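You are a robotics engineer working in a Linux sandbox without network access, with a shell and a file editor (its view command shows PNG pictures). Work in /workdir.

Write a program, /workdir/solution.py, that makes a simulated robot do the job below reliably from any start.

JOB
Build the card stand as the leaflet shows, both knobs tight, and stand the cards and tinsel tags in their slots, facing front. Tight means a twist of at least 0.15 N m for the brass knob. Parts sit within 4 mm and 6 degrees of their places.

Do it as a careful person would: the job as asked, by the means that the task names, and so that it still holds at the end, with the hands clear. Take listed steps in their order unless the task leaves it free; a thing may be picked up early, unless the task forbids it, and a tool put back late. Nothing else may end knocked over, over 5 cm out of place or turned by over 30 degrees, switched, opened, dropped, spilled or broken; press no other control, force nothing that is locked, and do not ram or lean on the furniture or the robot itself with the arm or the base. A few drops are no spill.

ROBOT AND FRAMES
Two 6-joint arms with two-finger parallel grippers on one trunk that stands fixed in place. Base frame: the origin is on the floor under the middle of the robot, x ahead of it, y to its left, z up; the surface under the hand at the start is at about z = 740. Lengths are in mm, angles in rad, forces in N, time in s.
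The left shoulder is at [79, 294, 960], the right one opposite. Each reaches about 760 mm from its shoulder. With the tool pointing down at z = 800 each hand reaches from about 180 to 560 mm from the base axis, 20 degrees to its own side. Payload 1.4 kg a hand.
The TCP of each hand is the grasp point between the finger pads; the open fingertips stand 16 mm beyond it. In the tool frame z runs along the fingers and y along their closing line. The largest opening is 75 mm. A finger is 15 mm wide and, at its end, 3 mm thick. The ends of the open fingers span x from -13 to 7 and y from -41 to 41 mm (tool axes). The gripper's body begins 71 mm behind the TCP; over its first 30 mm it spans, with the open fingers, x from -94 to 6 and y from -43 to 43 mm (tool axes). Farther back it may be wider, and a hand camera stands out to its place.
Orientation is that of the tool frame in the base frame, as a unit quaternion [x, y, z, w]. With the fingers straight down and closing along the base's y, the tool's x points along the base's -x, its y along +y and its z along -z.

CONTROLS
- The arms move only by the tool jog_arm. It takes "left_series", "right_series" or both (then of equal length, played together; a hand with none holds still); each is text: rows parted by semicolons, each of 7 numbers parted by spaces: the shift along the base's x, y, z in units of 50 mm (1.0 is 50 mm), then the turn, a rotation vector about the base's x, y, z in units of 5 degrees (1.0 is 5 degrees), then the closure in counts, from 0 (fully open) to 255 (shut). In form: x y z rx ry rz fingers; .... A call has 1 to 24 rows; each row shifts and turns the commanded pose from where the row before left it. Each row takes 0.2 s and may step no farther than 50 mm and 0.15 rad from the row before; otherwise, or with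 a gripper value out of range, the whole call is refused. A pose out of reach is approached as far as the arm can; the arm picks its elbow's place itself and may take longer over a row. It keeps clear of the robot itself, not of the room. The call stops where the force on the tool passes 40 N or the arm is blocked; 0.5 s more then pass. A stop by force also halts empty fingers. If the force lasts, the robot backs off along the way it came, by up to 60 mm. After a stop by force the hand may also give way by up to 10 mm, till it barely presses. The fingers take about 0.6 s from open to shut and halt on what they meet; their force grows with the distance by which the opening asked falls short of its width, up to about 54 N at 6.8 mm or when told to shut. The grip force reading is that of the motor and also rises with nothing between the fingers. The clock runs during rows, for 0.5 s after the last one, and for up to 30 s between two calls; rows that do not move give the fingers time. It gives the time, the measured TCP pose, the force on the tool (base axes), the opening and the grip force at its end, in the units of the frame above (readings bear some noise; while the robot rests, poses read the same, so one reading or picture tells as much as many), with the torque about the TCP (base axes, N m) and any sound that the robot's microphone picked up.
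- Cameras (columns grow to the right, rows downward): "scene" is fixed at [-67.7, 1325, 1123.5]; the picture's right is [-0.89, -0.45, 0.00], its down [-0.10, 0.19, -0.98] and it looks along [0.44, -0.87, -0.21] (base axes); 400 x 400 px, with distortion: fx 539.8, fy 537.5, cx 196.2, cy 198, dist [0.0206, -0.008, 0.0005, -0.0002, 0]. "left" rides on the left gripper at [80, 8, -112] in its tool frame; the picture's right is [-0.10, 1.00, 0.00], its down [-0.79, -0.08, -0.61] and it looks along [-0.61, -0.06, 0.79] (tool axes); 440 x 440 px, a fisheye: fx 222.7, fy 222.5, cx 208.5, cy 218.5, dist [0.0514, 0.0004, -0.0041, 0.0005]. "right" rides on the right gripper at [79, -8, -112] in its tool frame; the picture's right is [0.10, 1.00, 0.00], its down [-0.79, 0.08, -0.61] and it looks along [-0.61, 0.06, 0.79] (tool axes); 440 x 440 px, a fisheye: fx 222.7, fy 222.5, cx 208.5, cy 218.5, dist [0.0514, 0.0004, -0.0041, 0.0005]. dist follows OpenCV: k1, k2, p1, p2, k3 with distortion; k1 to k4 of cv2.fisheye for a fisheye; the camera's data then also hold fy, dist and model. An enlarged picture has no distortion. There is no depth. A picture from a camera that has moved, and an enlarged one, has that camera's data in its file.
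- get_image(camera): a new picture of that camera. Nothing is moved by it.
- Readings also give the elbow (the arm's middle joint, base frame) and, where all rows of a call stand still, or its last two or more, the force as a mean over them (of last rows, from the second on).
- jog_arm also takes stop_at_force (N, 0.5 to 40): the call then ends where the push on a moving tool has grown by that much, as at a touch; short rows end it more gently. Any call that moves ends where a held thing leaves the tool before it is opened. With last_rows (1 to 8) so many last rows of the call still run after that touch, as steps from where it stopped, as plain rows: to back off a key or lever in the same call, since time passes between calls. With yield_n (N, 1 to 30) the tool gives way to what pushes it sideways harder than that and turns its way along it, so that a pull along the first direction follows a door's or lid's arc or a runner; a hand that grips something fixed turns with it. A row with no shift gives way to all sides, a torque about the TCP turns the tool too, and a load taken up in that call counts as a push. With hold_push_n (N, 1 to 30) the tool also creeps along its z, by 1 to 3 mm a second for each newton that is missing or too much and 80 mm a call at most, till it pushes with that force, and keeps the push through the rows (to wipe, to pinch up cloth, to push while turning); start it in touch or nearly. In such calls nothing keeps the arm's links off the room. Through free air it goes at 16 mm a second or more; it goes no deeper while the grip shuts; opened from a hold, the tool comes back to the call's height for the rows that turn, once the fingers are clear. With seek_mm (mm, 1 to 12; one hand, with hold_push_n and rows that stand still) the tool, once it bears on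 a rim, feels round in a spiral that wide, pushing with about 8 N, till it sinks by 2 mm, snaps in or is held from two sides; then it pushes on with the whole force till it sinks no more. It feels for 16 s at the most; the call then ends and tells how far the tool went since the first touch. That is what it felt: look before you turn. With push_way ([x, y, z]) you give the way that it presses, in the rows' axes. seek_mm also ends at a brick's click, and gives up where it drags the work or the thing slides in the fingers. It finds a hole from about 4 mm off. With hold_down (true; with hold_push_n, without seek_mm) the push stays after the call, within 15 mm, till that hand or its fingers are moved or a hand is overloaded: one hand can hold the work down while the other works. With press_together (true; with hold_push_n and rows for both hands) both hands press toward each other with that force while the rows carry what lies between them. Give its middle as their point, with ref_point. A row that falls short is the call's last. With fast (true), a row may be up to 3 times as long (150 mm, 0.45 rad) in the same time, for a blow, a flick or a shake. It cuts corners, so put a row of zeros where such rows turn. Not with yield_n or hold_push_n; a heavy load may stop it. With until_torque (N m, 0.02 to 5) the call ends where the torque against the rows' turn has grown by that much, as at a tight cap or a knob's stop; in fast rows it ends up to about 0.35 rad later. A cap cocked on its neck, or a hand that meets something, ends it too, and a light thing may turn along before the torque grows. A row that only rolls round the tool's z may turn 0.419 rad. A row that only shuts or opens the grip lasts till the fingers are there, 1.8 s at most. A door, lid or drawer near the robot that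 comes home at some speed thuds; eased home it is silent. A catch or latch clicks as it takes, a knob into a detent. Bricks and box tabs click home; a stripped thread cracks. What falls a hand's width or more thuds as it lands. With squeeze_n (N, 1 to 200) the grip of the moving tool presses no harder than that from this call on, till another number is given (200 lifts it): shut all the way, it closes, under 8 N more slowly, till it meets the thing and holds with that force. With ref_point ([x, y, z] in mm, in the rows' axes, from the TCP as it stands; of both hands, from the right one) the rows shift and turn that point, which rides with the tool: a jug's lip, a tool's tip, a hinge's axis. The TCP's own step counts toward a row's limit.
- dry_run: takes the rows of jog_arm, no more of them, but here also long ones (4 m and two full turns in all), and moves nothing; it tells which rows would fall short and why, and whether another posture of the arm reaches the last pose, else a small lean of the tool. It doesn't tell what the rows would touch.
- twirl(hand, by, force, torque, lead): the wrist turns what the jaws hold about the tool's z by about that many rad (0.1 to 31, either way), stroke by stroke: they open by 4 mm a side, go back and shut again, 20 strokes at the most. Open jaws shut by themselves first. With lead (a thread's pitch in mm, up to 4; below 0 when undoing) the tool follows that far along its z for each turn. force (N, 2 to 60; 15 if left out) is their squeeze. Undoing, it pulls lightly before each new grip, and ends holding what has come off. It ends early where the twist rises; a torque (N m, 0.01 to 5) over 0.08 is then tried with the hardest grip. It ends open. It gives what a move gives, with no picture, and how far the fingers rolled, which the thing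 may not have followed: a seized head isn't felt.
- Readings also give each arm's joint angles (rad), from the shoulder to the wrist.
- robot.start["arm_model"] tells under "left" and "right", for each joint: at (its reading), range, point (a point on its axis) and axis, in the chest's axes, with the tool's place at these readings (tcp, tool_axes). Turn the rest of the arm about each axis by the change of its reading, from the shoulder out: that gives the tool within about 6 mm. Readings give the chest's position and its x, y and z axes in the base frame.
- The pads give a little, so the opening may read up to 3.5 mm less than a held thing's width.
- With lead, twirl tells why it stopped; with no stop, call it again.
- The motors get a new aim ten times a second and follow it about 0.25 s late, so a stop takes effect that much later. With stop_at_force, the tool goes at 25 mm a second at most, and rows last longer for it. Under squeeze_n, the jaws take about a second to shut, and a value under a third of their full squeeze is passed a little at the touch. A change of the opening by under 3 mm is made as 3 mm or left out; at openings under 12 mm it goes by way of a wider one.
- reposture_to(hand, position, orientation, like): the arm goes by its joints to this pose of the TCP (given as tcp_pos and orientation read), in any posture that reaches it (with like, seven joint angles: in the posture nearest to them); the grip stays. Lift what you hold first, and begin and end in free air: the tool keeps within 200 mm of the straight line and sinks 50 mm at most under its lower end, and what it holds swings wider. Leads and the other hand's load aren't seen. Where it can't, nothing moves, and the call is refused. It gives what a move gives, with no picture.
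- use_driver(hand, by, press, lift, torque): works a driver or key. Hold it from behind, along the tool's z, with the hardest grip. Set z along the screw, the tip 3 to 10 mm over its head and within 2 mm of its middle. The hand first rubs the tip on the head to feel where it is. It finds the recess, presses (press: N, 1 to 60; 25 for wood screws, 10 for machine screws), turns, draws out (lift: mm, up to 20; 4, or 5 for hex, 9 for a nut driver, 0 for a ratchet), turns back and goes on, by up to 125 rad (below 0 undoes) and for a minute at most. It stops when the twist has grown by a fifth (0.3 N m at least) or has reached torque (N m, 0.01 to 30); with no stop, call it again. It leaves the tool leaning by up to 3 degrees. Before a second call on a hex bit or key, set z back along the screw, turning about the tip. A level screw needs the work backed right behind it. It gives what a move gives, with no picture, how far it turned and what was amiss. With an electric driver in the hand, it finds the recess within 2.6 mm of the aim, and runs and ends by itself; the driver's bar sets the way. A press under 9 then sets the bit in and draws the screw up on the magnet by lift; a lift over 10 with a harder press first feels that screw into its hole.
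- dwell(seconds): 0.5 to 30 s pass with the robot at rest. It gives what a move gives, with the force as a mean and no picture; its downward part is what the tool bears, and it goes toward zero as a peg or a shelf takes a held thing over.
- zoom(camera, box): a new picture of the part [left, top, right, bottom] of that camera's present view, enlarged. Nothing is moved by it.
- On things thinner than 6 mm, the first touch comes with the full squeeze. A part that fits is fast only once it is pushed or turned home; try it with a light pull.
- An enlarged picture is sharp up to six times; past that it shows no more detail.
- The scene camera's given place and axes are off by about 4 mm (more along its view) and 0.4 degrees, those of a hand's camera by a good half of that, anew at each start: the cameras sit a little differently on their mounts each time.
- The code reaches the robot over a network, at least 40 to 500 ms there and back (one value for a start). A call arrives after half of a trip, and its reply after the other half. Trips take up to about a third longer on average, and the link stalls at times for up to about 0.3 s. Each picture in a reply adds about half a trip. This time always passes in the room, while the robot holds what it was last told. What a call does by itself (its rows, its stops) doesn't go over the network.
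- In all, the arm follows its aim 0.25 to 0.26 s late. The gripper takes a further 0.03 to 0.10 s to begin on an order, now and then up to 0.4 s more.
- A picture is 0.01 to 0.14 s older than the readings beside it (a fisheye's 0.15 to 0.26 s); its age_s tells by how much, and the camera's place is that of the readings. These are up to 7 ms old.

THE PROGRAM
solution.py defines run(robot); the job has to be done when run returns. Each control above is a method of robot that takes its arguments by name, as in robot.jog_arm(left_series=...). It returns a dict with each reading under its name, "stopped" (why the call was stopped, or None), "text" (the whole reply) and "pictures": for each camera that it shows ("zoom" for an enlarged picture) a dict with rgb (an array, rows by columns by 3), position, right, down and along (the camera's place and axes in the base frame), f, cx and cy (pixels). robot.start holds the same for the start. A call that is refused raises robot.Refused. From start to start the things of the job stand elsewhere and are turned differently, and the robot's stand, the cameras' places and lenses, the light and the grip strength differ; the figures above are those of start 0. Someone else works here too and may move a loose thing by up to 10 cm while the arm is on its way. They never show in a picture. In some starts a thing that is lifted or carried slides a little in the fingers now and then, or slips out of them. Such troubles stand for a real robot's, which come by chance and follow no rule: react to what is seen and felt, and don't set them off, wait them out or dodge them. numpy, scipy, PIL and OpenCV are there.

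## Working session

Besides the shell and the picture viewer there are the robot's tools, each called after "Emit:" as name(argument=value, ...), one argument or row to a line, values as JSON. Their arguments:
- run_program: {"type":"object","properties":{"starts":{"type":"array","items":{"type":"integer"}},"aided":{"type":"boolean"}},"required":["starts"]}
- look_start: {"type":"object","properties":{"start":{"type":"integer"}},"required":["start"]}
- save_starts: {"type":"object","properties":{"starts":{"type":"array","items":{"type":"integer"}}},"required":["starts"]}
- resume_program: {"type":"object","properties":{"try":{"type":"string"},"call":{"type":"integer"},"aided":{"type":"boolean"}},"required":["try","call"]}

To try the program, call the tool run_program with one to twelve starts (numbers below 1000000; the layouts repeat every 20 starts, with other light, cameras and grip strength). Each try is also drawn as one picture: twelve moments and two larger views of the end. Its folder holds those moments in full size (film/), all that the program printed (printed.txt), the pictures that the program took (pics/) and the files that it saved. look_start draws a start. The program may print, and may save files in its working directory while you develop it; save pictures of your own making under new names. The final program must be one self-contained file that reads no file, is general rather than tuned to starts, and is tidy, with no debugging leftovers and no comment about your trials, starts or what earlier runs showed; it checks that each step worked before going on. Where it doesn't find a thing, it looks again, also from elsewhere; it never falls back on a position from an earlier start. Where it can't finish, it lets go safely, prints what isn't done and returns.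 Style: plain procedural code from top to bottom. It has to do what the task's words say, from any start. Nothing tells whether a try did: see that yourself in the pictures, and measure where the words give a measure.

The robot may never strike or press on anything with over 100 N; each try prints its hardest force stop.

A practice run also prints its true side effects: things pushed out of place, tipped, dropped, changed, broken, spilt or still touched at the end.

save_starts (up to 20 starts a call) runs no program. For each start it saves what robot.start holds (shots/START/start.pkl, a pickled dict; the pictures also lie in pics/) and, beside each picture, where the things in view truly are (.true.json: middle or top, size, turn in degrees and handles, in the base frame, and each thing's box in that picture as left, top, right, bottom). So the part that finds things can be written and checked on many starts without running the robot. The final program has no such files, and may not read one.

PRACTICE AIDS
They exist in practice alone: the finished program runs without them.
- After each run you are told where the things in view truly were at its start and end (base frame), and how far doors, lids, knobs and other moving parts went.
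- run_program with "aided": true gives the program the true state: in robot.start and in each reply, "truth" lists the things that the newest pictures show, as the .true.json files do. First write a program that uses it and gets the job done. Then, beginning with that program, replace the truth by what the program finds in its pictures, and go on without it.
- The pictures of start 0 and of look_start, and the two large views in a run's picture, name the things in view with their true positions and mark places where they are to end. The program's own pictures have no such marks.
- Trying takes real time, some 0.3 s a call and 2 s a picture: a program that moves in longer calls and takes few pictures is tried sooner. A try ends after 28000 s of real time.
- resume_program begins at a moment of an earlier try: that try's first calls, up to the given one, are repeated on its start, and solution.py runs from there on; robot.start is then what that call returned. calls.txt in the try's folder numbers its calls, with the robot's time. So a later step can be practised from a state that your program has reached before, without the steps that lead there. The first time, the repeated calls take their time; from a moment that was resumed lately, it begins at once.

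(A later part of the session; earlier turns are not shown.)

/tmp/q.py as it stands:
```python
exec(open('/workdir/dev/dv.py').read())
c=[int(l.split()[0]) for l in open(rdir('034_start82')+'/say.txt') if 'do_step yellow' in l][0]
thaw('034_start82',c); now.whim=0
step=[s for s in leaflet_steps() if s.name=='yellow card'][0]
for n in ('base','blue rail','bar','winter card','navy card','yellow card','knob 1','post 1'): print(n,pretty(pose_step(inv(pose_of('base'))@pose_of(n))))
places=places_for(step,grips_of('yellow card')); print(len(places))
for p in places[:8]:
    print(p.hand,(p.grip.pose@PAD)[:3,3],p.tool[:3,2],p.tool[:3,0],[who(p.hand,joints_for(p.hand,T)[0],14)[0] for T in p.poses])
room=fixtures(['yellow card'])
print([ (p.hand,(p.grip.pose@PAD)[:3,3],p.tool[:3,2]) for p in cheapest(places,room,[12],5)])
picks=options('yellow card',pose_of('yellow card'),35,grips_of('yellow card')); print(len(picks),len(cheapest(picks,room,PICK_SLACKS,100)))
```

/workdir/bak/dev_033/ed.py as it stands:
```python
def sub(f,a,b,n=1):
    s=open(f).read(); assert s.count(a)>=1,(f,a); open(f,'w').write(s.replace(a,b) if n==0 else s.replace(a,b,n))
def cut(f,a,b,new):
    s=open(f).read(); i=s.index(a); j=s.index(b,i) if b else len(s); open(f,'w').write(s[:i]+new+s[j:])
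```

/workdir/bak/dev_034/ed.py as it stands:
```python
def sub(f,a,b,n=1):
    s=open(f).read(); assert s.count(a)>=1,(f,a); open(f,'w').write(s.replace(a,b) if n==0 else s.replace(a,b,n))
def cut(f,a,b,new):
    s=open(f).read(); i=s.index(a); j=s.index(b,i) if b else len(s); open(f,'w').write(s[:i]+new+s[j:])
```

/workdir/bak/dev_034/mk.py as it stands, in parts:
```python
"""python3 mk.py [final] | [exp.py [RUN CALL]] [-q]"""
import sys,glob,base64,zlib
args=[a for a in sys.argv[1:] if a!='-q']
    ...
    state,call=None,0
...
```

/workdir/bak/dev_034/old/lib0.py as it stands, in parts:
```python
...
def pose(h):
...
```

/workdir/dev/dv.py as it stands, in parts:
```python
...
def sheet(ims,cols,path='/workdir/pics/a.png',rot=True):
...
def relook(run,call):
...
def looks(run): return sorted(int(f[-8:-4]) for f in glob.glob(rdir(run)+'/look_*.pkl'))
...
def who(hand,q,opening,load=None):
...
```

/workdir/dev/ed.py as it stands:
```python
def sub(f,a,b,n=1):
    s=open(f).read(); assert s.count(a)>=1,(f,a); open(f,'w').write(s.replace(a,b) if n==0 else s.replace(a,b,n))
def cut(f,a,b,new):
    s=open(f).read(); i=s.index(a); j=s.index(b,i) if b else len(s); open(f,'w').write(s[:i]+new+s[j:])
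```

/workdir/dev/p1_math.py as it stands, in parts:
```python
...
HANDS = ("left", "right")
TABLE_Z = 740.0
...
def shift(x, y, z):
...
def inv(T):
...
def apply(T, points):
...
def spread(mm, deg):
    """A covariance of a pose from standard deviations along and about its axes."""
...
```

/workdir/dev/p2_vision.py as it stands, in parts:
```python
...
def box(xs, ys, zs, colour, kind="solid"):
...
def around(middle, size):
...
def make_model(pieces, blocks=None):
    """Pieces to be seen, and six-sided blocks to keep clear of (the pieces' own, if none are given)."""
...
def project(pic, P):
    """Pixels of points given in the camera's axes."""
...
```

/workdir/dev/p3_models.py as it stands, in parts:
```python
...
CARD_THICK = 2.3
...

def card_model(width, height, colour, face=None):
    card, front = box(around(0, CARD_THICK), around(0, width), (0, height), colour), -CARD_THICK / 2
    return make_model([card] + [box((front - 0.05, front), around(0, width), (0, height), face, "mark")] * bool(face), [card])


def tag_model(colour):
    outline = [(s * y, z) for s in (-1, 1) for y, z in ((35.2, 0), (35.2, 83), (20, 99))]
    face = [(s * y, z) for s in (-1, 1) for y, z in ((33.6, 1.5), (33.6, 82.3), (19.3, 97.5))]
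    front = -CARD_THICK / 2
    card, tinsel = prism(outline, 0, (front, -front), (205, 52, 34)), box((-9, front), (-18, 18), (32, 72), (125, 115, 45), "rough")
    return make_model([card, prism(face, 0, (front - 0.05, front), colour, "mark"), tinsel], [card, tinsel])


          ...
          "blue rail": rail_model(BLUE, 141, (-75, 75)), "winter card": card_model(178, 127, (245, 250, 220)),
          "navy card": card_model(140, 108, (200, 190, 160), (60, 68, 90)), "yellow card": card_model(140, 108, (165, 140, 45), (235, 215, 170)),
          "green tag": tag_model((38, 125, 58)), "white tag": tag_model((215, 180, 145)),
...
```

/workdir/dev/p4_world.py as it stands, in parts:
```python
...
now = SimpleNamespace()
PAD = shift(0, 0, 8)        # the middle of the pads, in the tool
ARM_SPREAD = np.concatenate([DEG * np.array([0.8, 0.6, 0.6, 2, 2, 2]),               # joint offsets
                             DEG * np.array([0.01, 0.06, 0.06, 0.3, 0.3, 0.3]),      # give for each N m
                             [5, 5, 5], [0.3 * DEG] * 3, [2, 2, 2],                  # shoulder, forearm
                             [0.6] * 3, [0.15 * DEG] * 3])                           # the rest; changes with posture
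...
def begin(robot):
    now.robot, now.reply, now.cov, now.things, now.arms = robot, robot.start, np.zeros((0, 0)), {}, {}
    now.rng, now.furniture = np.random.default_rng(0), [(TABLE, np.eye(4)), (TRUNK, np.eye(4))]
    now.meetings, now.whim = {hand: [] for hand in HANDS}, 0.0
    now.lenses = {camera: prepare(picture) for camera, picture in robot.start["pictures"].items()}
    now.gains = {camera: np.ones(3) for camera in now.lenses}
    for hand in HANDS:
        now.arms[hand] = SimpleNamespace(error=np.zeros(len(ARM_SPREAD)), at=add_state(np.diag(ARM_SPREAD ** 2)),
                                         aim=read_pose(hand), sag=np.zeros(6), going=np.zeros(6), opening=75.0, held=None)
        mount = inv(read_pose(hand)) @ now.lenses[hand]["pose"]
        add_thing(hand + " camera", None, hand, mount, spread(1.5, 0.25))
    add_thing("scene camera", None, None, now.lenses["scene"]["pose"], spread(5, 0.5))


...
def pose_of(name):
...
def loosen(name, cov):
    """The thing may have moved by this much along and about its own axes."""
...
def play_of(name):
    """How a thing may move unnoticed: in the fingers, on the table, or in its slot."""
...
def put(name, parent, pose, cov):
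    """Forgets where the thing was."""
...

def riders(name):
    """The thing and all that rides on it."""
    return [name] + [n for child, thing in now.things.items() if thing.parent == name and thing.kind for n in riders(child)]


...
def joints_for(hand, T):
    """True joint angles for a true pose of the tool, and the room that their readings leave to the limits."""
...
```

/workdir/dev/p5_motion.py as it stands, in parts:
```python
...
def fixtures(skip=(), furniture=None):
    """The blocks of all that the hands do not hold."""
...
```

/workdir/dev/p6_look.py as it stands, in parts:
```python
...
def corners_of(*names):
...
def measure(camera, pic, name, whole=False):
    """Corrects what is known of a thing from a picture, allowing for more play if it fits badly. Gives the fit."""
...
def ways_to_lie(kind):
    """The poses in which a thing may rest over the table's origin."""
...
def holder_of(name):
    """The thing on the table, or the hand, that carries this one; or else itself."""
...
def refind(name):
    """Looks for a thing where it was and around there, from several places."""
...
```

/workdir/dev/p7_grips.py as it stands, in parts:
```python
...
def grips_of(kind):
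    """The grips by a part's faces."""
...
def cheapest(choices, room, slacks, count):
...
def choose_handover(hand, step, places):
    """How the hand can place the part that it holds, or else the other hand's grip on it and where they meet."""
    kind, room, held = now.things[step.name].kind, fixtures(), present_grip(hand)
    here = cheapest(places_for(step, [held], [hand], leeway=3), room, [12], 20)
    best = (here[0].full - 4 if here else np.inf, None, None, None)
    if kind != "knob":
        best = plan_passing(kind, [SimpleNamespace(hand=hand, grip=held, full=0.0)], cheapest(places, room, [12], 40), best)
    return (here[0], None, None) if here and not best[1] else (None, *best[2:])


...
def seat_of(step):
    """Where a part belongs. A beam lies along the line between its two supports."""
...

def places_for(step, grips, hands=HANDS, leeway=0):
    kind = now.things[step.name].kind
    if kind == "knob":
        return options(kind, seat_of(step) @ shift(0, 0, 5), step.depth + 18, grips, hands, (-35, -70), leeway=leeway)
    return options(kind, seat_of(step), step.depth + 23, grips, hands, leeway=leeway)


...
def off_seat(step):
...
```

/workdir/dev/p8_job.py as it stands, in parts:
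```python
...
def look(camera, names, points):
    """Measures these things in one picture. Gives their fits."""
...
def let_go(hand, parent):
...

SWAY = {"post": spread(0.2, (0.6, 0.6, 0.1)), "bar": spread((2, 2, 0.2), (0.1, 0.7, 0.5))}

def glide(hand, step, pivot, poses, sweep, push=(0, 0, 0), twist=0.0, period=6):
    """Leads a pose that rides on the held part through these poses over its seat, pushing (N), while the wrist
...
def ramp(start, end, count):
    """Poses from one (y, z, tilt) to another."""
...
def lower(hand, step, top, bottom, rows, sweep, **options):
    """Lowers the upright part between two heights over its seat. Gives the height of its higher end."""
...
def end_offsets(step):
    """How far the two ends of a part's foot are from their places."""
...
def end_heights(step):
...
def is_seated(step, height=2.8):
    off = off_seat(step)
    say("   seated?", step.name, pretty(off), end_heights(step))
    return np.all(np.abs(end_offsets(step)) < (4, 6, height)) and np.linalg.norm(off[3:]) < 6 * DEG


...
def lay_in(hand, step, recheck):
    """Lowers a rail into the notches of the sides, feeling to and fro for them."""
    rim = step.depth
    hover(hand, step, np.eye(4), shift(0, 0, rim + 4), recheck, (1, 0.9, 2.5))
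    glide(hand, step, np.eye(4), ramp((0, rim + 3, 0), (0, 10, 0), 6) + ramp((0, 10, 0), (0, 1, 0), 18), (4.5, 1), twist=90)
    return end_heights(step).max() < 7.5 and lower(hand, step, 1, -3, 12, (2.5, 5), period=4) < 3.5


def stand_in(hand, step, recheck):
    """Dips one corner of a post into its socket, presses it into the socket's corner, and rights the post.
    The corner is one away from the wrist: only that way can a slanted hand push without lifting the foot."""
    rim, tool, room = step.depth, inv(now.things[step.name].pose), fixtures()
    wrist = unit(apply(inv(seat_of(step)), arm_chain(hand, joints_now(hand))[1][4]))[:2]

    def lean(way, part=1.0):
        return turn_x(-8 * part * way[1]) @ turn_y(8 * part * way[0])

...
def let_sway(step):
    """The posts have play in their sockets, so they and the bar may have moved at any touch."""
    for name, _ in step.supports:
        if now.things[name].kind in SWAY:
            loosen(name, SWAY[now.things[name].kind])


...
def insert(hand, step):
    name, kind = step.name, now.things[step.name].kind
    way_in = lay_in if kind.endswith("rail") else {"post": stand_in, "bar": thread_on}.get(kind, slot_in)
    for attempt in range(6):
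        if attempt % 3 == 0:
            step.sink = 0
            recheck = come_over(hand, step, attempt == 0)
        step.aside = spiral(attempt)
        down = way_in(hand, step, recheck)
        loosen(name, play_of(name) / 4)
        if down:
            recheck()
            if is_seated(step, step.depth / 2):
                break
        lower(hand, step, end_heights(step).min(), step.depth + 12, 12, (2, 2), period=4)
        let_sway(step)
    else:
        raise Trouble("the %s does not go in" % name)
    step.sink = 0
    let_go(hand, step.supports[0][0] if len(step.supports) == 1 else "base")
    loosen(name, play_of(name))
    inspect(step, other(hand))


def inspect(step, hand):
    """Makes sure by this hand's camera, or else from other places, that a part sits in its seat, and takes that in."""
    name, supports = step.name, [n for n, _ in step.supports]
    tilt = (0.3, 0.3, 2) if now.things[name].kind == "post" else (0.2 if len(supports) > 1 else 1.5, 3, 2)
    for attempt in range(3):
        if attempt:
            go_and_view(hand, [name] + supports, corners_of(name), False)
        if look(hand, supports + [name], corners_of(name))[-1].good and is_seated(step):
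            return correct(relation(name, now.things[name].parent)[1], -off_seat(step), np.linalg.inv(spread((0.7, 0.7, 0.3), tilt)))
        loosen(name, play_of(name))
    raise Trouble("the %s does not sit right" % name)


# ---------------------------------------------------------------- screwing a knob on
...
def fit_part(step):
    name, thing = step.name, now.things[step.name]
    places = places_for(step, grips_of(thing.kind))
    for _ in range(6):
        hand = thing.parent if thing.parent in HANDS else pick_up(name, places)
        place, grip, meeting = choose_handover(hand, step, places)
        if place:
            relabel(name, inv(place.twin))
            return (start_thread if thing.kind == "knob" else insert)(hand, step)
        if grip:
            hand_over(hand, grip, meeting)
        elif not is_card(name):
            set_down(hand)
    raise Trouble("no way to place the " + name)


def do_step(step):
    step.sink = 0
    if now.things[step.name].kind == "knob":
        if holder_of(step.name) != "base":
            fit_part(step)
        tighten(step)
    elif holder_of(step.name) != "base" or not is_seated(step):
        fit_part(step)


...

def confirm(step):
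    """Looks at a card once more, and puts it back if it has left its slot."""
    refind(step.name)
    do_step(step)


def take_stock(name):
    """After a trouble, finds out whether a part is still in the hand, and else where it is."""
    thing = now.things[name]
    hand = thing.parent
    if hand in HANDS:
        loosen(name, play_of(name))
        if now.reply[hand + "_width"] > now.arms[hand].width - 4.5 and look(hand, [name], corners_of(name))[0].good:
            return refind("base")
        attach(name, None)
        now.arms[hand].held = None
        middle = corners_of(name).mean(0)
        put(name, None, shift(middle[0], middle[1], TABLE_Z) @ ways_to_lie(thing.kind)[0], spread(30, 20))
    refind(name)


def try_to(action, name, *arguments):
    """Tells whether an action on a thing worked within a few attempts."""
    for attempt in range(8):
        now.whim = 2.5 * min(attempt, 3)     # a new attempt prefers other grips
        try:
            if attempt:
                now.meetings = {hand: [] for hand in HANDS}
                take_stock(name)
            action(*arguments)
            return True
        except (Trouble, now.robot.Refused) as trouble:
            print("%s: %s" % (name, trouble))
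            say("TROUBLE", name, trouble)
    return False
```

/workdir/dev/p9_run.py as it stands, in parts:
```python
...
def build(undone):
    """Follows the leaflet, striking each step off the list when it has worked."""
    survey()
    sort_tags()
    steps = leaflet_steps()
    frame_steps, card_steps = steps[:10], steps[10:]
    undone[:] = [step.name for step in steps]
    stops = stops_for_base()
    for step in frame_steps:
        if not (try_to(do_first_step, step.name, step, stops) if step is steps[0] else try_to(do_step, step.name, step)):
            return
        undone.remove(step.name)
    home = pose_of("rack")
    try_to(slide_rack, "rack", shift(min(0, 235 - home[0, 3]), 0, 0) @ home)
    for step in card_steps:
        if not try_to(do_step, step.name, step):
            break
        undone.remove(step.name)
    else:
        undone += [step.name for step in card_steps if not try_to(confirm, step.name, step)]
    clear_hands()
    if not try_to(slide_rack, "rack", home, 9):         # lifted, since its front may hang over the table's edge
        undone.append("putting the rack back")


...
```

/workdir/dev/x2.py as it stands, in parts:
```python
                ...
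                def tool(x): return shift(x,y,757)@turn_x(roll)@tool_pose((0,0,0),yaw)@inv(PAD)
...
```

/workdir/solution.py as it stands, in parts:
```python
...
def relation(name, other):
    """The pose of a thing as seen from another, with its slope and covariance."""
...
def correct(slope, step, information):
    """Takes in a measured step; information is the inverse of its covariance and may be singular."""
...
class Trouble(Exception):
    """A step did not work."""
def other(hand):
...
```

```bash
cd /workdir/dev; cat >> /tmp/q.py <<'E'
print('---')
for p in places:
    w=[who(p.hand,joints_for(p.hand,T)[0],14)[0] for T in p.poses]; w=min(w)
    if w[0]>-12: print(p.hand,(p.grip.pose@PAD)[1:3,3],p.tool[:3,2],p.tool[2,0].round(1),'cost %.1f'%p.cost,float(w[0]),w[1:])
print('right hand margins')
for g in grips_of('yellow card'):
    T=seat_of(step)@g.pose
    if T[2,2]<0.2 and tuple((g.pose@PAD)[1:3,3].round()) in ((-56,94),(0,94),(56,94)):
        q,m=joints_for('right',T); ms=[joints_for('right',X)[1] for X in (T@g.back,shift(0,0,36.5)@T)]
        if m>-0.15: print((g.pose@PAD)[1:3,3],T[:3,2],T[2,0].round(1),'m %.2f %.2f %.2f'%(m,*ms),q,who('right',q,14)[0])
E
python3 /tmp/q.py | sed -n '/---/,$p' | sed 's/np.float64//'; grep -n "JOINT_LOW" p1_math.py | head -2
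```

```text
---
right [-56.   16.2] [ 0.01  0.71 -0.71] 0.7 cost 4.3 -4.5 ('hand7', 'blue rail')
right [56. 94.] [ 0.01  0.71 -0.71] -0.7 cost 4.5 0.8 ('hand0', 'winter card')
right [-56.   16.2] [ 0.02  0.5  -0.87] 0.5 cost 4.7 -4.5 ('hand7', 'blue rail')
right [ 35. 100.] [ 0.02  0.5  -0.87] 0.5 cost 5.1 0.8 ('hand0', 'winter card')
right [ 56. 100.] [ 0.01  0.71 -0.71] -0.7 cost 6.0 0.8 ('hand0', 'winter card')
right hand margins
[ 0. 94.] [ 0.04  0.   -1.  ] -0.0 m -0.05 -0.36 -0.35 [0.25 0.84 0.7  1.55 1.58 1.79] ((2.3), 'hand0', 'winter card')
[ 0. 94.] [ 0.03  0.26 -0.97] -0.3 m -0.04 -0.29 -0.27 [ 0.33  0.9   0.58  1.54  1.33 -1.26] ((2.4), 'hand0', 'winter card')
[ 0. 94.] [ 0.03  0.26 -0.97] 0.3 m 0.12 -0.09 -0.07 [0.15 0.76 0.93 1.38 1.32 1.7 ] ((2.3), 'hand0', 'winter card')
[ 0. 94.] [ 0.02  0.5  -0.87] -0.5 m 0.13 -0.13 -0.10 [ 0.23  0.77  0.85  1.36  1.07 -1.33] ((2.3), 'hand0', 'winter card')
[ 0. 94.] [ 0.02  0.5  -0.87] 0.5 m 0.24 0.02 0.08 [0.07 0.74 1.07 1.26 1.05 1.62] ((9.7), 'hand8', 'knob 1')
[ 0. 94.] [ 0.01  0.71 -0.71] -0.7 m 0.24 -0.07 0.07 [ 0.14  0.72  1.01  1.26  0.8  -1.41] ((2.3), 'hand0', 'winter card')
[ 0. 94.] [ 0.01  0.71 -0.71] 0.7 m 0.31 0.03 0.18 [0.   0.77 1.16 1.19 0.78 1.54] ((1.7), 'hand0', 'knob 1')
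[ 0. 94.] [ 0.    0.87 -0.5 ] -0.9 m 0.30 -0.27 0.15 [ 0.06  0.73  1.11  1.2   0.53 -1.5 ] ((8.4), 'hand0', 'knob 1')
[56. 94.] [ 0.03  0.26 -0.97] 0.3 m 0.11 -0.11 -0.11 [0.27 0.81 0.84 1.39 1.33 1.83] ((2.4), 'hand0', 'winter card')
[56. 94.] [ 0.02  0.5  -0.87] -0.5 m 0.14 -0.21 -0.17 [ 0.35  0.84  0.72  1.36  1.09 -1.2 ] ((2.8), 'hand0', 'winter card')
[56. 94.] [ 0.01  0.71 -0.71] -0.7 m 0.35 0.08 0.18 [ 0.26  0.73  1.    1.15  0.82 -1.25] ((2.6), 'hand0', 'winter card')
[-56.  94.] [ 0.04  0.   -1.  ] 0.0 m -0.12 -0.35 -0.34 [ 0.31  0.92  0.56  1.62  1.58 -1.28] ((2.3), 'hand0', 'winter card')
[-56.  94.] [ 0.04  0.   -1.  ] -0.0 m 0.00 -0.29 -0.25 [0.13 0.78 0.82 1.5  1.58 1.67] ((24.3), 'hand3', 'winter card')
[-56.  94.] [ 0.03  0.26 -0.97] -0.3 m 0.01 -0.33 -0.32 [ 0.21  0.8   0.76  1.49  1.32 -1.37] ((2.3), 'hand0', 'winter card')
[-56.  94.] [ 0.03  0.26 -0.97] 0.3 m 0.09 -0.12 -0.10 [0.03 0.75 0.94 1.41 1.31 1.58] ((22.7), 'hand8', 'knob 1')
[-56.  94.] [ 0.02  0.5  -0.87] -0.5 m 0.08 -0.20 -0.14 [ 0.11  0.75  0.88  1.42  1.05 -1.47] ((2.9), 'hand0', 'winter card')
[-56.  94.] [ 0.02  0.5  -0.87] 0.5 m 0.14 -0.09 -0.02 [-0.05  0.77  1.02  1.36  1.05  1.48] ((20.5), 'hand8', 'knob 1')
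[-56.  94.] [ 0.01  0.71 -0.71] -0.7 m 0.10 -0.18 -0.09 [ 0.02  0.75  0.95  1.4   0.79 -1.58] ((19.2), 'hand5', 'knob 1')
[-56.  94.] [ 0.01  0.71 -0.71] 0.7 m 0.14 -0.11 -0.00 [-0.12  0.84  1.05  1.36  0.79  1.37] ((19.2), 'hand8', 'knob 1')
[-56.  94.] [ 0.    0.87 -0.5 ] -0.9 m 0.02 -0.32 -0.15 [-0.06  0.82  0.96  1.48  0.53 -1.75] ((18.9), 'hand5', 'knob 1')
[-56.  94.] [ 0.    0.87 -0.5 ] 0.9 m 0.06 -0.24 -0.07 [-0.16  0.95  1.02  1.44  0.54  1.21] ((18.9), 'hand8', 'knob 1')
99:JOINT_LOW = np.array([-2.58, -1.53, 0.035, -1.535, 0.1, -2.059])
148:    room = min(np.min(q - JOINT_LOW), np.min(JOINT_HIGH - q), (UPPER_ARM + fore - far) / 100)
```

```bash
cd /workdir/dev; for s in 84 85; do grep -n "yellow" ../runs/034_start$s/say.txt | grep "seated\|TROUBLE\|==" | sed 's/  */ /g; s/\[ /[/g; s/t=.*//' | cut -d: -f2 | cut -c1-90 | head -22; echo; done
```

```text
 883 == do_step yellow card 
 889 == insert right yellow card 
 927 seated? yellow card [0.0 -0.7 2.3 | -0.2 -1.0 -0.1] [2.5 2. ]
 931 seated? yellow card [-1.1 -1.5 -3.2 | -0.4 -0.3 -0.7] [-2.8 -3.6]
 933 seated? yellow card [-0.3 -1.3 -3.8 | -0.0 0.2 0.3] [-3.8 -3.9]
 935 seated? yellow card [0.8 -4.3 -4.3 | 0.4 1.0 1.8] [-4.8 -3.9]
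 935 TROUBLE yellow card the yellow card does not sit right
 937 == do_step yellow card 
 937 seated? yellow card [-0.2 -1.4 -3.5 | -1.2 0.4 -0.4] [-2. -5.]
 944 == insert right yellow card 
 957 seated? yellow card [0.7 -1.3 0.8 | 0.4 -0.1 0.1] [0.3 1.2]
 961 seated? yellow card [0.4 -1.5 -3.9 | -0.0 0.1 0.0] [-3.9 -3.9]
 963 seated? yellow card [0.0 -3.9 -4.1 | 0.4 0.9 1.6] [-4.7 -3.6]
 965 seated? yellow card [-0.4 -2.1 -0.1 | -0.0 0.5 1.8] [-0.1 -0.2]
1169 == do_step yellow card 
1169 seated? yellow card [-0.2 -1.3 -4.1 | -0.1 0.1 -0.0] [-3.9 -4.2]
1175 == insert right yellow card 
1189 seated? yellow card [0.1 -1.4 -2.3 | -0.9 -0.2 0.1] [-1.2 -3.4]
1193 seated? yellow card [0.5 -3.4 -5.8 | 1.1 1.3 1.5] [-7.1 -4.4]
1195 seated? yellow card [0.0 -1.4 -4.8 | 0.3 0.4 0.6] [-5.1 -4.4]
1197 seated? yellow card [-0.4 -1.7 -3.8 | 0.4 0.3 0.8] [-4.3 -3.3]
1197 TROUBLE yellow card the yellow card does not sit right

 761 == do_step yellow card 
 767 == insert right yellow card 
 787 seated? yellow card [1.1 -3.1 2.4 | -0.7 -0.5 -0.1] [3.2 1.6]
 791 seated? yellow card [2.0 -3.7 -6.9 | 0.7 0.8 0.9] [-7.8 -6. ]
 793 seated? yellow card [2.4 -3.7 -7.2 | 0.7 0.9 1.0] [-8. -6.4]
 795 seated? yellow card [0.2 -0.6 -4.2 | 0.1 -0.8 0.9] [-4.2 -4.1]
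 795 TROUBLE yellow card the yellow card does not sit right
 796 == do_step yellow card 
 796 seated? yellow card [0.0 -0.2 -4.1 | 0.0 -0.7 0.7] [-4.1 -4.1]
 803 == insert right yellow card 
 818 seated? yellow card [-0.3 -1.0 -2.3 | -0.5 -0.3 0.2] [-1.6 -2.9]
 822 seated? yellow card [0.0 -3.2 -5.8 | 1.3 1.2 1.7] [-7.4 -4.2]
 824 seated? yellow card [0.1 -2.9 -4.6 | 0.8 0.3 1.3] [-5.5 -3.7]
 826 seated? yellow card [-0.4 -1.5 -4.0 | 0.3 -0.3 0.4] [-4.3 -3.7]
 826 TROUBLE yellow card the yellow card does not sit right
 827 == do_step yellow card 
 827 seated? yellow card [-0.7 -0.8 -3.9 | 0.2 -0.5 0.2] [-4.1 -3.7]
 833 == insert right yellow card 
 846 seated? yellow card [0.2 -0.2 -0.8 | -0.3 0.2 0.1] [-0.5 -1.2]
 850 seated? yellow card [0.2 -0.4 -3.6 | 0.1 -0.4 0.2] [-3.8 -3.4]
 852 seated? yellow card [1.3 -4.1 -6.9 | 0.6 1.5 1.3] [-7.7 -6.1]
 854 seated? yellow card [0.6 -1.1 -0.3 | 0.1 0.0 1.9] [-0.4 -0.2]
```

```bash
cd /workdir/dev; cat > /tmp/q.py <<'E'
exec(open('/workdir/dev/dv.py').read())
ims=[]
def flat(cam,pic,name,w,h,k=2.4):
    T=inv(pose_of(cam+' camera'))@pose_of(name)
    Y,Z=np.meshgrid(np.arange(w/2+10,-w/2-10,-1/k),np.arange(h+10,-5,-1/k))
    P=apply(T,np.stack([Y*0-1.15,Y,Z],-1)); uv=project(pic,P).astype(np.float32)
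    im=cv2.remap(pic['rgb'],uv[...,0],uv[...,1],cv2.INTER_CUBIC)
    for y in (-w/2,w/2):
        for z in (0,h): cv2.drawMarker(im,(int((w/2+10-y)*k),int((h+10-z)*k)),(255,0,255),cv2.MARKER_CROSS,14,1)
    return im
for run,c,name in [('034_start85',768,'yellow card'),('034_start85',764,'yellow card'),('034_start85',795,'yellow card'),('034_start84',933,'yellow card'),('034_start84',965,'yellow card'),('034_start84',965,'navy card')]:
    L=looks(run); c=min(L,key=lambda x:abs(x-c)); cam,pic=relook(run,c); f=measure(cam,pic,name); print(c,cam,f.matched,f.weight,f.colour); ims.append(flat(cam,pic,name,140,108))
sheet(ims,3,rot=False)
E
python3 /tmp/q.py
```

```text
770 right 0.8506076273760589 21.467862425762995 0.6567997053889735
763 right 0.7983501562670066 24.938917792271276 0.8065844270831756
795 left 0.8983906261890867 29.14100702780915 0.7474997733456761
933 left 0.9016691288185321 36.53867621503998 0.7798110126800142
965 left 0.8958333333333333 24.000000000000007 0.7279605394481303
965 left 0.9758398502696018 12.945765012875123 0.6782199034381201
```

View /workdir/pics/a.png

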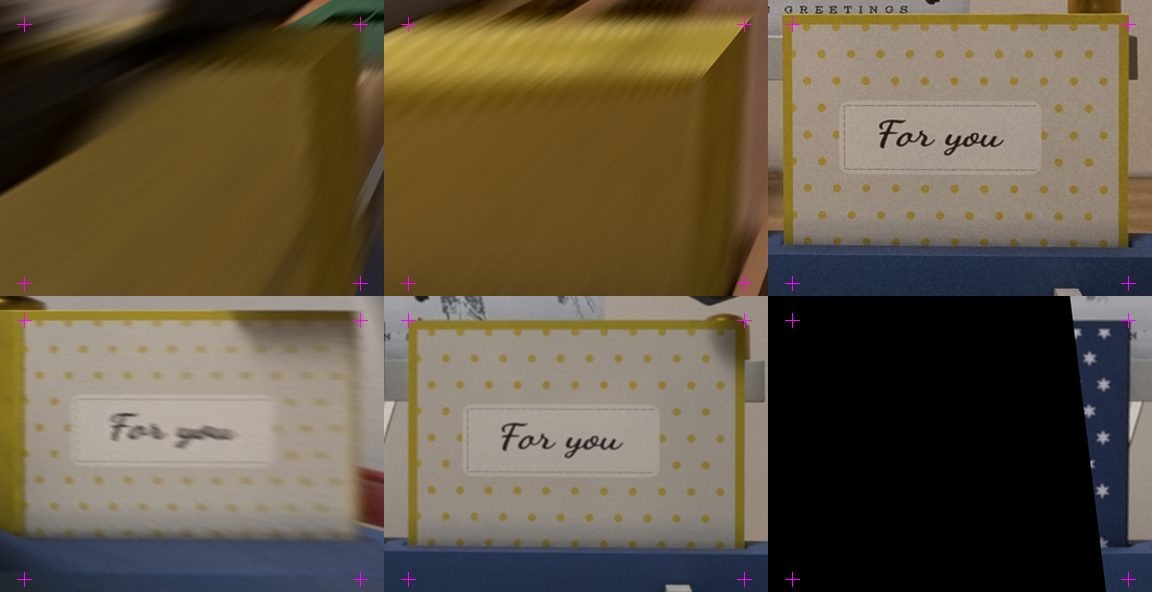

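```bash
cd /workdir/dev; cat > /tmp/e.py <<'E'
import sys; sys.path.insert(0,'/workdir/dev')
from ed import *
cut('p3_models.py','def card_model(','def tag_model(','''def card_model(width, height, colour, face=None, border=0):
    card, front = box(around(0, CARD_THICK), around(0, width), (0, height), colour), -CARD_THICK / 2
    marks = [box((front - 0.05, front), around(0, width - 2 * border), (border, height - border), face, "mark")] if face else []
    return make_model([card] + marks, [card])


''')
sub('p3_models.py','(165, 140, 45), (235, 215, 170))','(165, 140, 45), (235, 215, 170), 3.8)')
sub('p8_job.py','''    return np.all(np.abs(end_offsets(step)) < (4, 6, height)) and''','''    return np.all((end_offsets(step) < (4, 6, height)) & (end_offsets(step) > (-4, -6, -7))) and''')
sub('p8_job.py','''    places = places_for(step, grips_of(thing.kind))
''','''    for leeway in (0, 2, 3.5):
        places = places_for(step, grips_of(thing.kind), leeway=leeway)
        if cheapest(places, fixtures([name]), [12], 2)[1:]:
            break
''')
sub('p7_grips.py','[held], [hand], leeway=3)','[held], [hand], leeway=4)')
cut('p8_job.py','def confirm(','def try_to(','''def confirm(step):
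    """Looks at a card once more, and puts it back if it has left its slot."""
    if holder_of(step.name) not in HANDS:
        refind(step.name)
    do_step(step)


def take_stock(name):
    """After a trouble, finds the base again, and finds out whether a part is still in the hand, or else where it is."""
    hand, step = now.things[name].parent, now.steps.get(name)
    if hand in HANDS:
        loosen(name, play_of(name))
        if now.reply[hand + "_width"] < now.arms[hand].width - 4.5 or not look(hand, [name], corners_of(name))[0].good:
            now.arms[hand].held, (x, y, _) = None, corners_of(name).mean(0)
            if np.linalg.norm(off_seat(step)[:3]) < 50:          # it may have stayed in its seat
                put(name, carrier_of(step), inv(pose_of(carrier_of(step))) @ seat_of(step) @ shift(0, 0, 3), spread((1, 2, 3), 2))
            else:
                put(name, None, shift(x, y, TABLE_Z) @ ways_to_lie(now.things[name].kind)[0], spread(30, 20))
    refind("base")
    if name != "base" and holder_of(name) not in HANDS:
        refind(name)


''')
sub('p8_job.py','''let_go(hand, step.supports[0][0] if len(step.supports) == 1 else "base")''','''let_go(hand, carrier_of(step))''')
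sub('p7_grips.py','''def places_for(''','''def carrier_of(step):
    return step.supports[0][0] if len(step.supports) == 1 else "base"


def places_for(''')
sub('p8_job.py','''                now.meetings = {hand: [] for hand in HANDS}
''','''                now.meetings = {hand: [] for hand in HANDS}
                doubt_arms(0.03 * (attempt > 1))
''')
sub('p4_world.py','''def riders(name):''','''def doubt_arms(part):
    """Gives back this part of the first doubt about the arms, in case that a wrong fit has misled the filter."""
    for arm in now.arms.values():
        now.cov[arm.at, arm.at] += part * np.diag(ARM_SPREAD ** 2)


def riders(name):''')
sub('p4_world.py','now.meetings, now.whim = {hand: [] for hand in HANDS}, 0.0','now.meetings, now.whim, now.steps = {hand: [] for hand in HANDS}, 0.0, {}')
sub('p9_run.py','''    undone[:] = [step.name for step in steps]
''','''    now.steps = {step.name: step for step in steps}
    undone[:] = now.steps
''')
E
python3 /tmp/e.py; python3 st.py 034; cat st.py; ./dg.sh 034_start83 140 260 | grep -A40 "insert.*blue" | head -44
```

```text
_start80 s0:3 s1:3 rr:2 gr:2 br:2 p0:4 p1:11 bar:3 k0:2TTTTTTTT
_start81 s0:3 s1:3 rr:2 gr:8 br:0TTTTTTTT
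_start82 s0:5 s1:3 rr:2 gr:2 br:2 p0:4 p1:4 bar:3 k0:4 k1:1 wc:4 nc:3 yc:0TTTTTTTTTTTTTTTT
_start83 s0:3 s1:3 rr:5 gr:2 br:29T p0:11 p1:4 bar:5 k0:1 k1:1TTTTTTTT
_start84 s0:3 s1:3 rr:10 gr:2 br:18T p0:4 p1:4 bar:5 k0:4 k1:1 wc:4 nc:3 yc:12T t1:3 t4:3 t6:3 t0:7 t2:3 t3:5 t5:3 wc:0 nc:0 yc:9TT t1:0 t4:0 t6:0 t0:0 t2:0 t3:0 t5:0TTTTTTTT
_start85 s0:4 s1:3 rr:2 gr:6 br:6 p0:8 p1:4 bar:3 k0:2 k1:1 wc:3 nc:15 yc:12TT t0:9 t3:3 t5:3 t1:5 t2:3 t4:9 t6:5 wc:0 nc:0 yc:22TTT
_start86 s0:3 s1:3 rr:2 gr:2 br:2 p0:16 p1:8 bar:3 k0:3 k1:2 wc:3 nc:3 yc:3 t0:3 t3:3 t5:3 t1:5 t2:3 t4:3 t6:7 wc:0 nc:0 yc:0 t0:0 t3:0 t5:0 t1:0 t2:3 t4:0 t6:0TTTTTTTT
_start87 
"""st.py RUN: attempts per step (way-ins), T = troubles"""
import sys,glob,re
for d in sorted(glob.glob('/workdir/runs/%s*'%sys.argv[1])):
    out=[];cur=None
    for l in open(d+'/say.txt'):
        m=re.search(r'== do_step (.*) t=',l)
        if m and (not out or out[-1][0]!=m.group(1)): out.append([m.group(1),0,0,0])
        if not out: continue
        if ' way_in' in l: out[-1][1]+=1
        elif ' glide ' in l: out[-1][3]+=1
        if 'TROUBLE' in l: out[-1][2]+=1
    print(d[-8:],' '.join('%s:%d%s'%(n[0]+n.split()[-1][0] if ' ' in n else n,w or g,'T'*t) for n,w,t,g in out))
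 168 == insert left blue rail t=337
 172 doubt 1.0341392889594765
 173 doubt 0.9147514292081039
 175 slid blue rail
 182 glide [-0.7 -0.9 5.2 | -0.0 -0.1 0.0] [5.2 5.2] [1.7, -1.5, 1.2]
 183 glide [-0.8 -0.1 3.6 | 0.2 -0.3 -0.1] [3.2 4.1] [-1.5, 0.4, 2.6]
 184 glide [4.3 -3.6 33.1 | -0.5 -1.5 -0.3] [34.2 32. ] [-1.6, 1.4, -1.6]
 189 glide [0.4 2.6 6.3 | 0.9 -0.2 -0.3] [4.5 8.2] [1.0, -0.2, 2.6]
 190 glide [3.6 -1.7 28.1 | -0.2 -0.8 -0.1] [28.4 27.7] [-1.7, 0.9, -2.3]
 197 glide [2.0 -0.9 10.3 | 0.2 -0.7 0.0] [9.9 10.7] [0.3, 0.1, 4.2]
 198 glide [4.2 -2.4 27.0 | -0.2 -0.7 -0.0] [27.4 26.7] [-0.2, 0.9, -2.3]
 203 doubt 1.0267119634107242
 204 doubt 0.9318910316921528
 209 glide [4.7 -0.8 10.5 | 0.1 -1.2 -0.0] [10.3 10.8] [-1.5, 1.3, 1.4]
 210 glide [5.1 -1.8 31.9 | -0.4 -1.2 -0.1] [32.7 31.1] [-2.0, 1.7, -2.3]
 217 glide [0.7 -1.9 4.2 | 0.1 -0.4 -0.0] [4.1 4.4] [2.2, 0.3, 1.9]
 218 glide [1.0 -1.1 4.2 | -0.1 -0.4 0.0] [4.4 4. ] [1.8, -0.9, 3.4]
 219 glide [2.4 -2.6 28.0 | -0.3 -1.0 -0.2] [28.6 27.5] [-1.2, 0.1, -3.1]
 224 glide [0.3 -0.4 4.4 | 0.1 0.2 0.2] [4.1 4.7] [0.1, -0.2, 2.3]
 225 glide [0.5 -0.0 4.2 | 0.1 -0.2 0.2] [4. 4.5] [2.4, -0.7, 4.0]
 226 glide [3.7 -1.8 27.6 | -0.2 -0.7 -0.1] [28. 27.2] [-3.0, 1.1, -2.4]
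 226 TROUBLE blue rail the blue rail does not go in
 227 refind base
 229 == do_step blue rail t=487
 229 == insert left blue rail t=487
 234 doubt 2.0950287662120766
 236 doubt 1.2726424995792345
 243 glide [-1.2 2.2 3.5 | 0.8 0.2 0.5] [1.8 5.2] [1.1, -1.0, 3.4]
 244 glide [-1.1 1.9 3.4 | 0.8 -0.2 0.4] [1.6 5.1] [2.1, -1.0, 3.1]
 245 glide [1.3 -2.0 26.4 | -0.2 -0.5 -0.0] [26.8 25.9] [-0.6, 0.7, -1.5]
 252 glide [-2.1 -0.0 7.4 | 0.0 0.1 0.2] [7.4 7.5] [-0.2, 0.2, 2.1]
 253 glide [-2.0 0.6 6.8 | 0.1 -0.2 0.3] [6.6 7. ] [-5.3, 2.0, 2.6]
 254 glide [2.2 -2.6 30.8 | -0.3 -0.8 0.0] [31.4 30.2] [-4.2, 2.2, -4.3]
 259 glide [0.9 -0.4 5.6 | 0.1 -0.3 -0.1] [5.4 5.8] [4.9, -1.9, 2.9]
 260 glide [0.6 -0.9 5.2 | 0.0 -0.5 -0.0] [5.2 5.3] [3.3, -1.1, 4.0]
```

```bash
cd /workdir/dev; cat > /tmp/e.py <<'E'
import sys; sys.path.insert(0,'/workdir/dev')
from ed import *
sub('p8_job.py','''SWAY = {"post"''','''SWAY = {"side": spread(0.3, (0.05, 1.2, 0.1)), "post"''')
sub('p8_job.py','''"""The posts have play in their sockets, so they and the bar may have moved at any touch."""''','''"""The sides and posts have play in the base, so they and the bar may have moved at any touch."""''')
cut('p8_job.py','''    glide(hand, step, np.eye(4), ramp((0, rim + 3, 0), (0, 10, 0), 6)''','def stand_in','''    glide(hand, step, np.eye(4), ramp((0, rim + 3, 0), (0, 10, 0), 6) + ramp((0, 10, 0), (0, 2, 0), 16), (4.5, 1), twist=90)
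    if end_heights(step).max() > 8.5:
        return False
    if end_heights(step).max() > 3.5:        # its own notches are not yet over the sides, which sway along with it
        lower(hand, step, 5, 1, 24, (2, 10))
    return lower(hand, step, 1, -3, 8, (2.5, 4), period=4) < 5.5


''')
sub('p8_job.py','''            if is_seated(step, step.depth / 2):''','''            if is_seated(step, 3.3 if way_in is lay_in else step.depth / 2):''')
E
python3 /tmp/e.py; for s in 84 85 86; do grep "seated?" ../runs/034_start$s/say.txt | grep -v yellow | tail -12 | sed 's/  */ /g; s/\[ /[/g; s/seated?//' | tr '\n' ';' | cut -c1-1000; echo; echo; done
```

```text
1141  tag 3 [-0.3 0.4 0.9 | -0.2 -2.4 -0.4] [1.1 0.8];1159  tag 5 [-0.2 -0.7 0.2 | -0.2 0.1 0.1] [0.3 0. ];1163  tag 5 [-0.5 -0.4 0.5 | -0.3 -2.3 -0.4] [0.6 0.3];1165  winter card [-0.1 -0.2 -0.0 | 0.2 -2.1 0.3] [-0.3 0.2];1167  navy card [0.2 1.3 0.1 | -0.2 1.8 0.3] [0.4 -0.2];1269  tag 1 [-0.1 0.3 0.2 | -0.1 -1.1 0.3] [0.2 0.1];1271  tag 4 [-0.7 0.2 -0.0 | -0.6 1.9 0.2] [0.3 -0.4];1273  tag 6 [-0.4 0.5 -0.1 | -0.4 -0.9 -1.1] [0.1 -0.4];1274  tag 0 [0.3 -0.3 0.2 | 0.1 -2.6 0.7] [0.1 0.2];1275  tag 2 [-0.2 0.3 0.1 | -0.4 -0.5 -0.3] [0.4 -0.1];1276  tag 3 [-0.0 0.1 0.2 | -0.0 -2.1 -0.4] [0.2 0.2];1277  tag 5 [-0.4 -0.3 0.2 | -0.1 -2.2 -0.4] [0.2 0.1];


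 946  tag 5 [-0.8 0.7 0.6 | -0.0 -0.3 -0.0] [0.6 0.5]; 974  tag 1 [0.3 0.7 -0.3 | 0.2 1.0 0.2] [-0.4 -0.2]; 978  tag 1 [0.1 0.3 -0.5 | -0.3 -2.1 0.2] [-0.3 -0.6]; 999  tag 2 [0.0 0.4 1.4 | 0.1 0.2 0.1] [1.3 1.4];1003  tag 2 [-0.2 0.2 0.2 | -0.0 -1.6 0.3] [0.2 0.2];1023  tag 4 [-1.1 -4.4 13.4 | -3.2 0.3 -0.4] [15.4 11.5];1037  tag 4 [-0.5 -0.9 2.4 | -0.1 -0.1 -0.1] [2.5 2.3];1041  tag 4 [-0.9 -0.4 1.3 | -0.3 -2.3 -0.2] [1.5 1.1];1065  tag 6 [0.0 0.7 1.2 | -0.1 -0.1 0.1] [1.3 1.2];1069  tag 6 [-0.4 1.0 0.9 | -0.0 -2.4 -0.2] [1. 0.9];1071  winter card [-0.1 0.5 0.0 | 0.2 -1.3 0.2] [-0.3 0.3];1073  navy card [-0.3 0.8 0.1 | -0.1 0.4 0.1] [0.2 -0.1];


1143  tag 6 [-0.7 0.1 0.2 | 0.1 -2.3 -0.1] [0.1 0.2];1145  winter card [-0.2 -0.5 0.1 | 0.4 -1.7 0.1] [-0.6 0.8];1147  navy card [-0.1 0.3 0.3 | -0.2 0.4 0.1] [0.5 0. ];1150  tag 0 [-0.5 0.2 0.3 | -0.1 -0.4 0.4] [0.3 0.2];1151  tag 3 [-0.3 -0.7 0.2 | 0.1 -0.6 -0.2] [0.1 0.3];1153  tag 5 [-0.2 0.1 -0.0 | 0.0 -1.0 -0.2] [-0. 0.];1155  tag 1 [-0.2 0.2 0.2 | 0.1 0.2 0.3] [0.1 0.3];1156  tag 2 [0.0 -0.1 3.4 | -0.5 2.8 -0.2] [3.7 3. ];1175  tag 2 [-0.2 0.5 -0.1 | -0.4 -0.3 0.9] [0.1 -0.4];1179  tag 2 [-0.3 -0.1 0.5 | 0.1 -2.7 0.7] [0.4 0.6];1180  tag 4 [-0.3 -0.3 0.4 | -0.1 -2.0 -0.5] [0.5 0.3];1181  tag 6 [-0.3 -0.1 0.1 | -0.2 -2.2 -0.3] [0.2 -0. ];
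```

```bash
cd /workdir/dev; cat > /tmp/e.py <<'E'
import sys; sys.path.insert(0,'/workdir/dev')
from ed import *
sub('p8_job.py','''    inspect(step, other(hand))
''','''    if not sits_right(step, other(hand)):
        raise Trouble("the %s does not sit right" % name)
''')
sub('p8_job.py','def inspect(step, hand):','def sits_right(step, hand):')
sub('p8_job.py','''"""Makes sure by this hand's camera, or else from other places, that a part sits in its seat, and takes that in."""''','''"""Tells whether this hand's camera, from where it is or from other places, shows a part in its seat, and takes that in."""''')
sub('p8_job.py','''            return correct(relation(name, now.things[name].parent)[1], -off_seat(step), np.linalg.inv(spread((0.7, 0.7, 0.3), tilt)))
        loosen(name, play_of(name))
    raise Trouble("the %s does not sit right" % name)
''','''            correct(relation(name, now.things[name].parent)[1], -off_seat(step), np.linalg.inv(spread((0.7, 0.7, 0.3), tilt)))
            return True
        loosen(name, play_of(name))
    return False
''')
sub('p8_job.py','''    elif holder_of(step.name) != "base" or not is_seated(step):''','''    elif holder_of(step.name) != "base" or not (is_seated(step) or sits_right(step, HANDS[int(seat_of(step)[1, 3] < 0)])):''')
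E
python3 /tmp/e.py; grep -n "^HANDS" p1_math.py; python3 mk.py; python3 -m pyflakes /workdir/solution.py 2>&1 | head; rm -rf /workdir/bak/dev_035; cp -r /workdir/dev /workdir/bak/dev_035; rm -rf /workdir/runs/00* /workdir/runs/01* /workdir/runs/02[0-6]*
```

```text
13:HANDS = ("left", "right")
2398 lines
python3.13: No module named pyflakes
```

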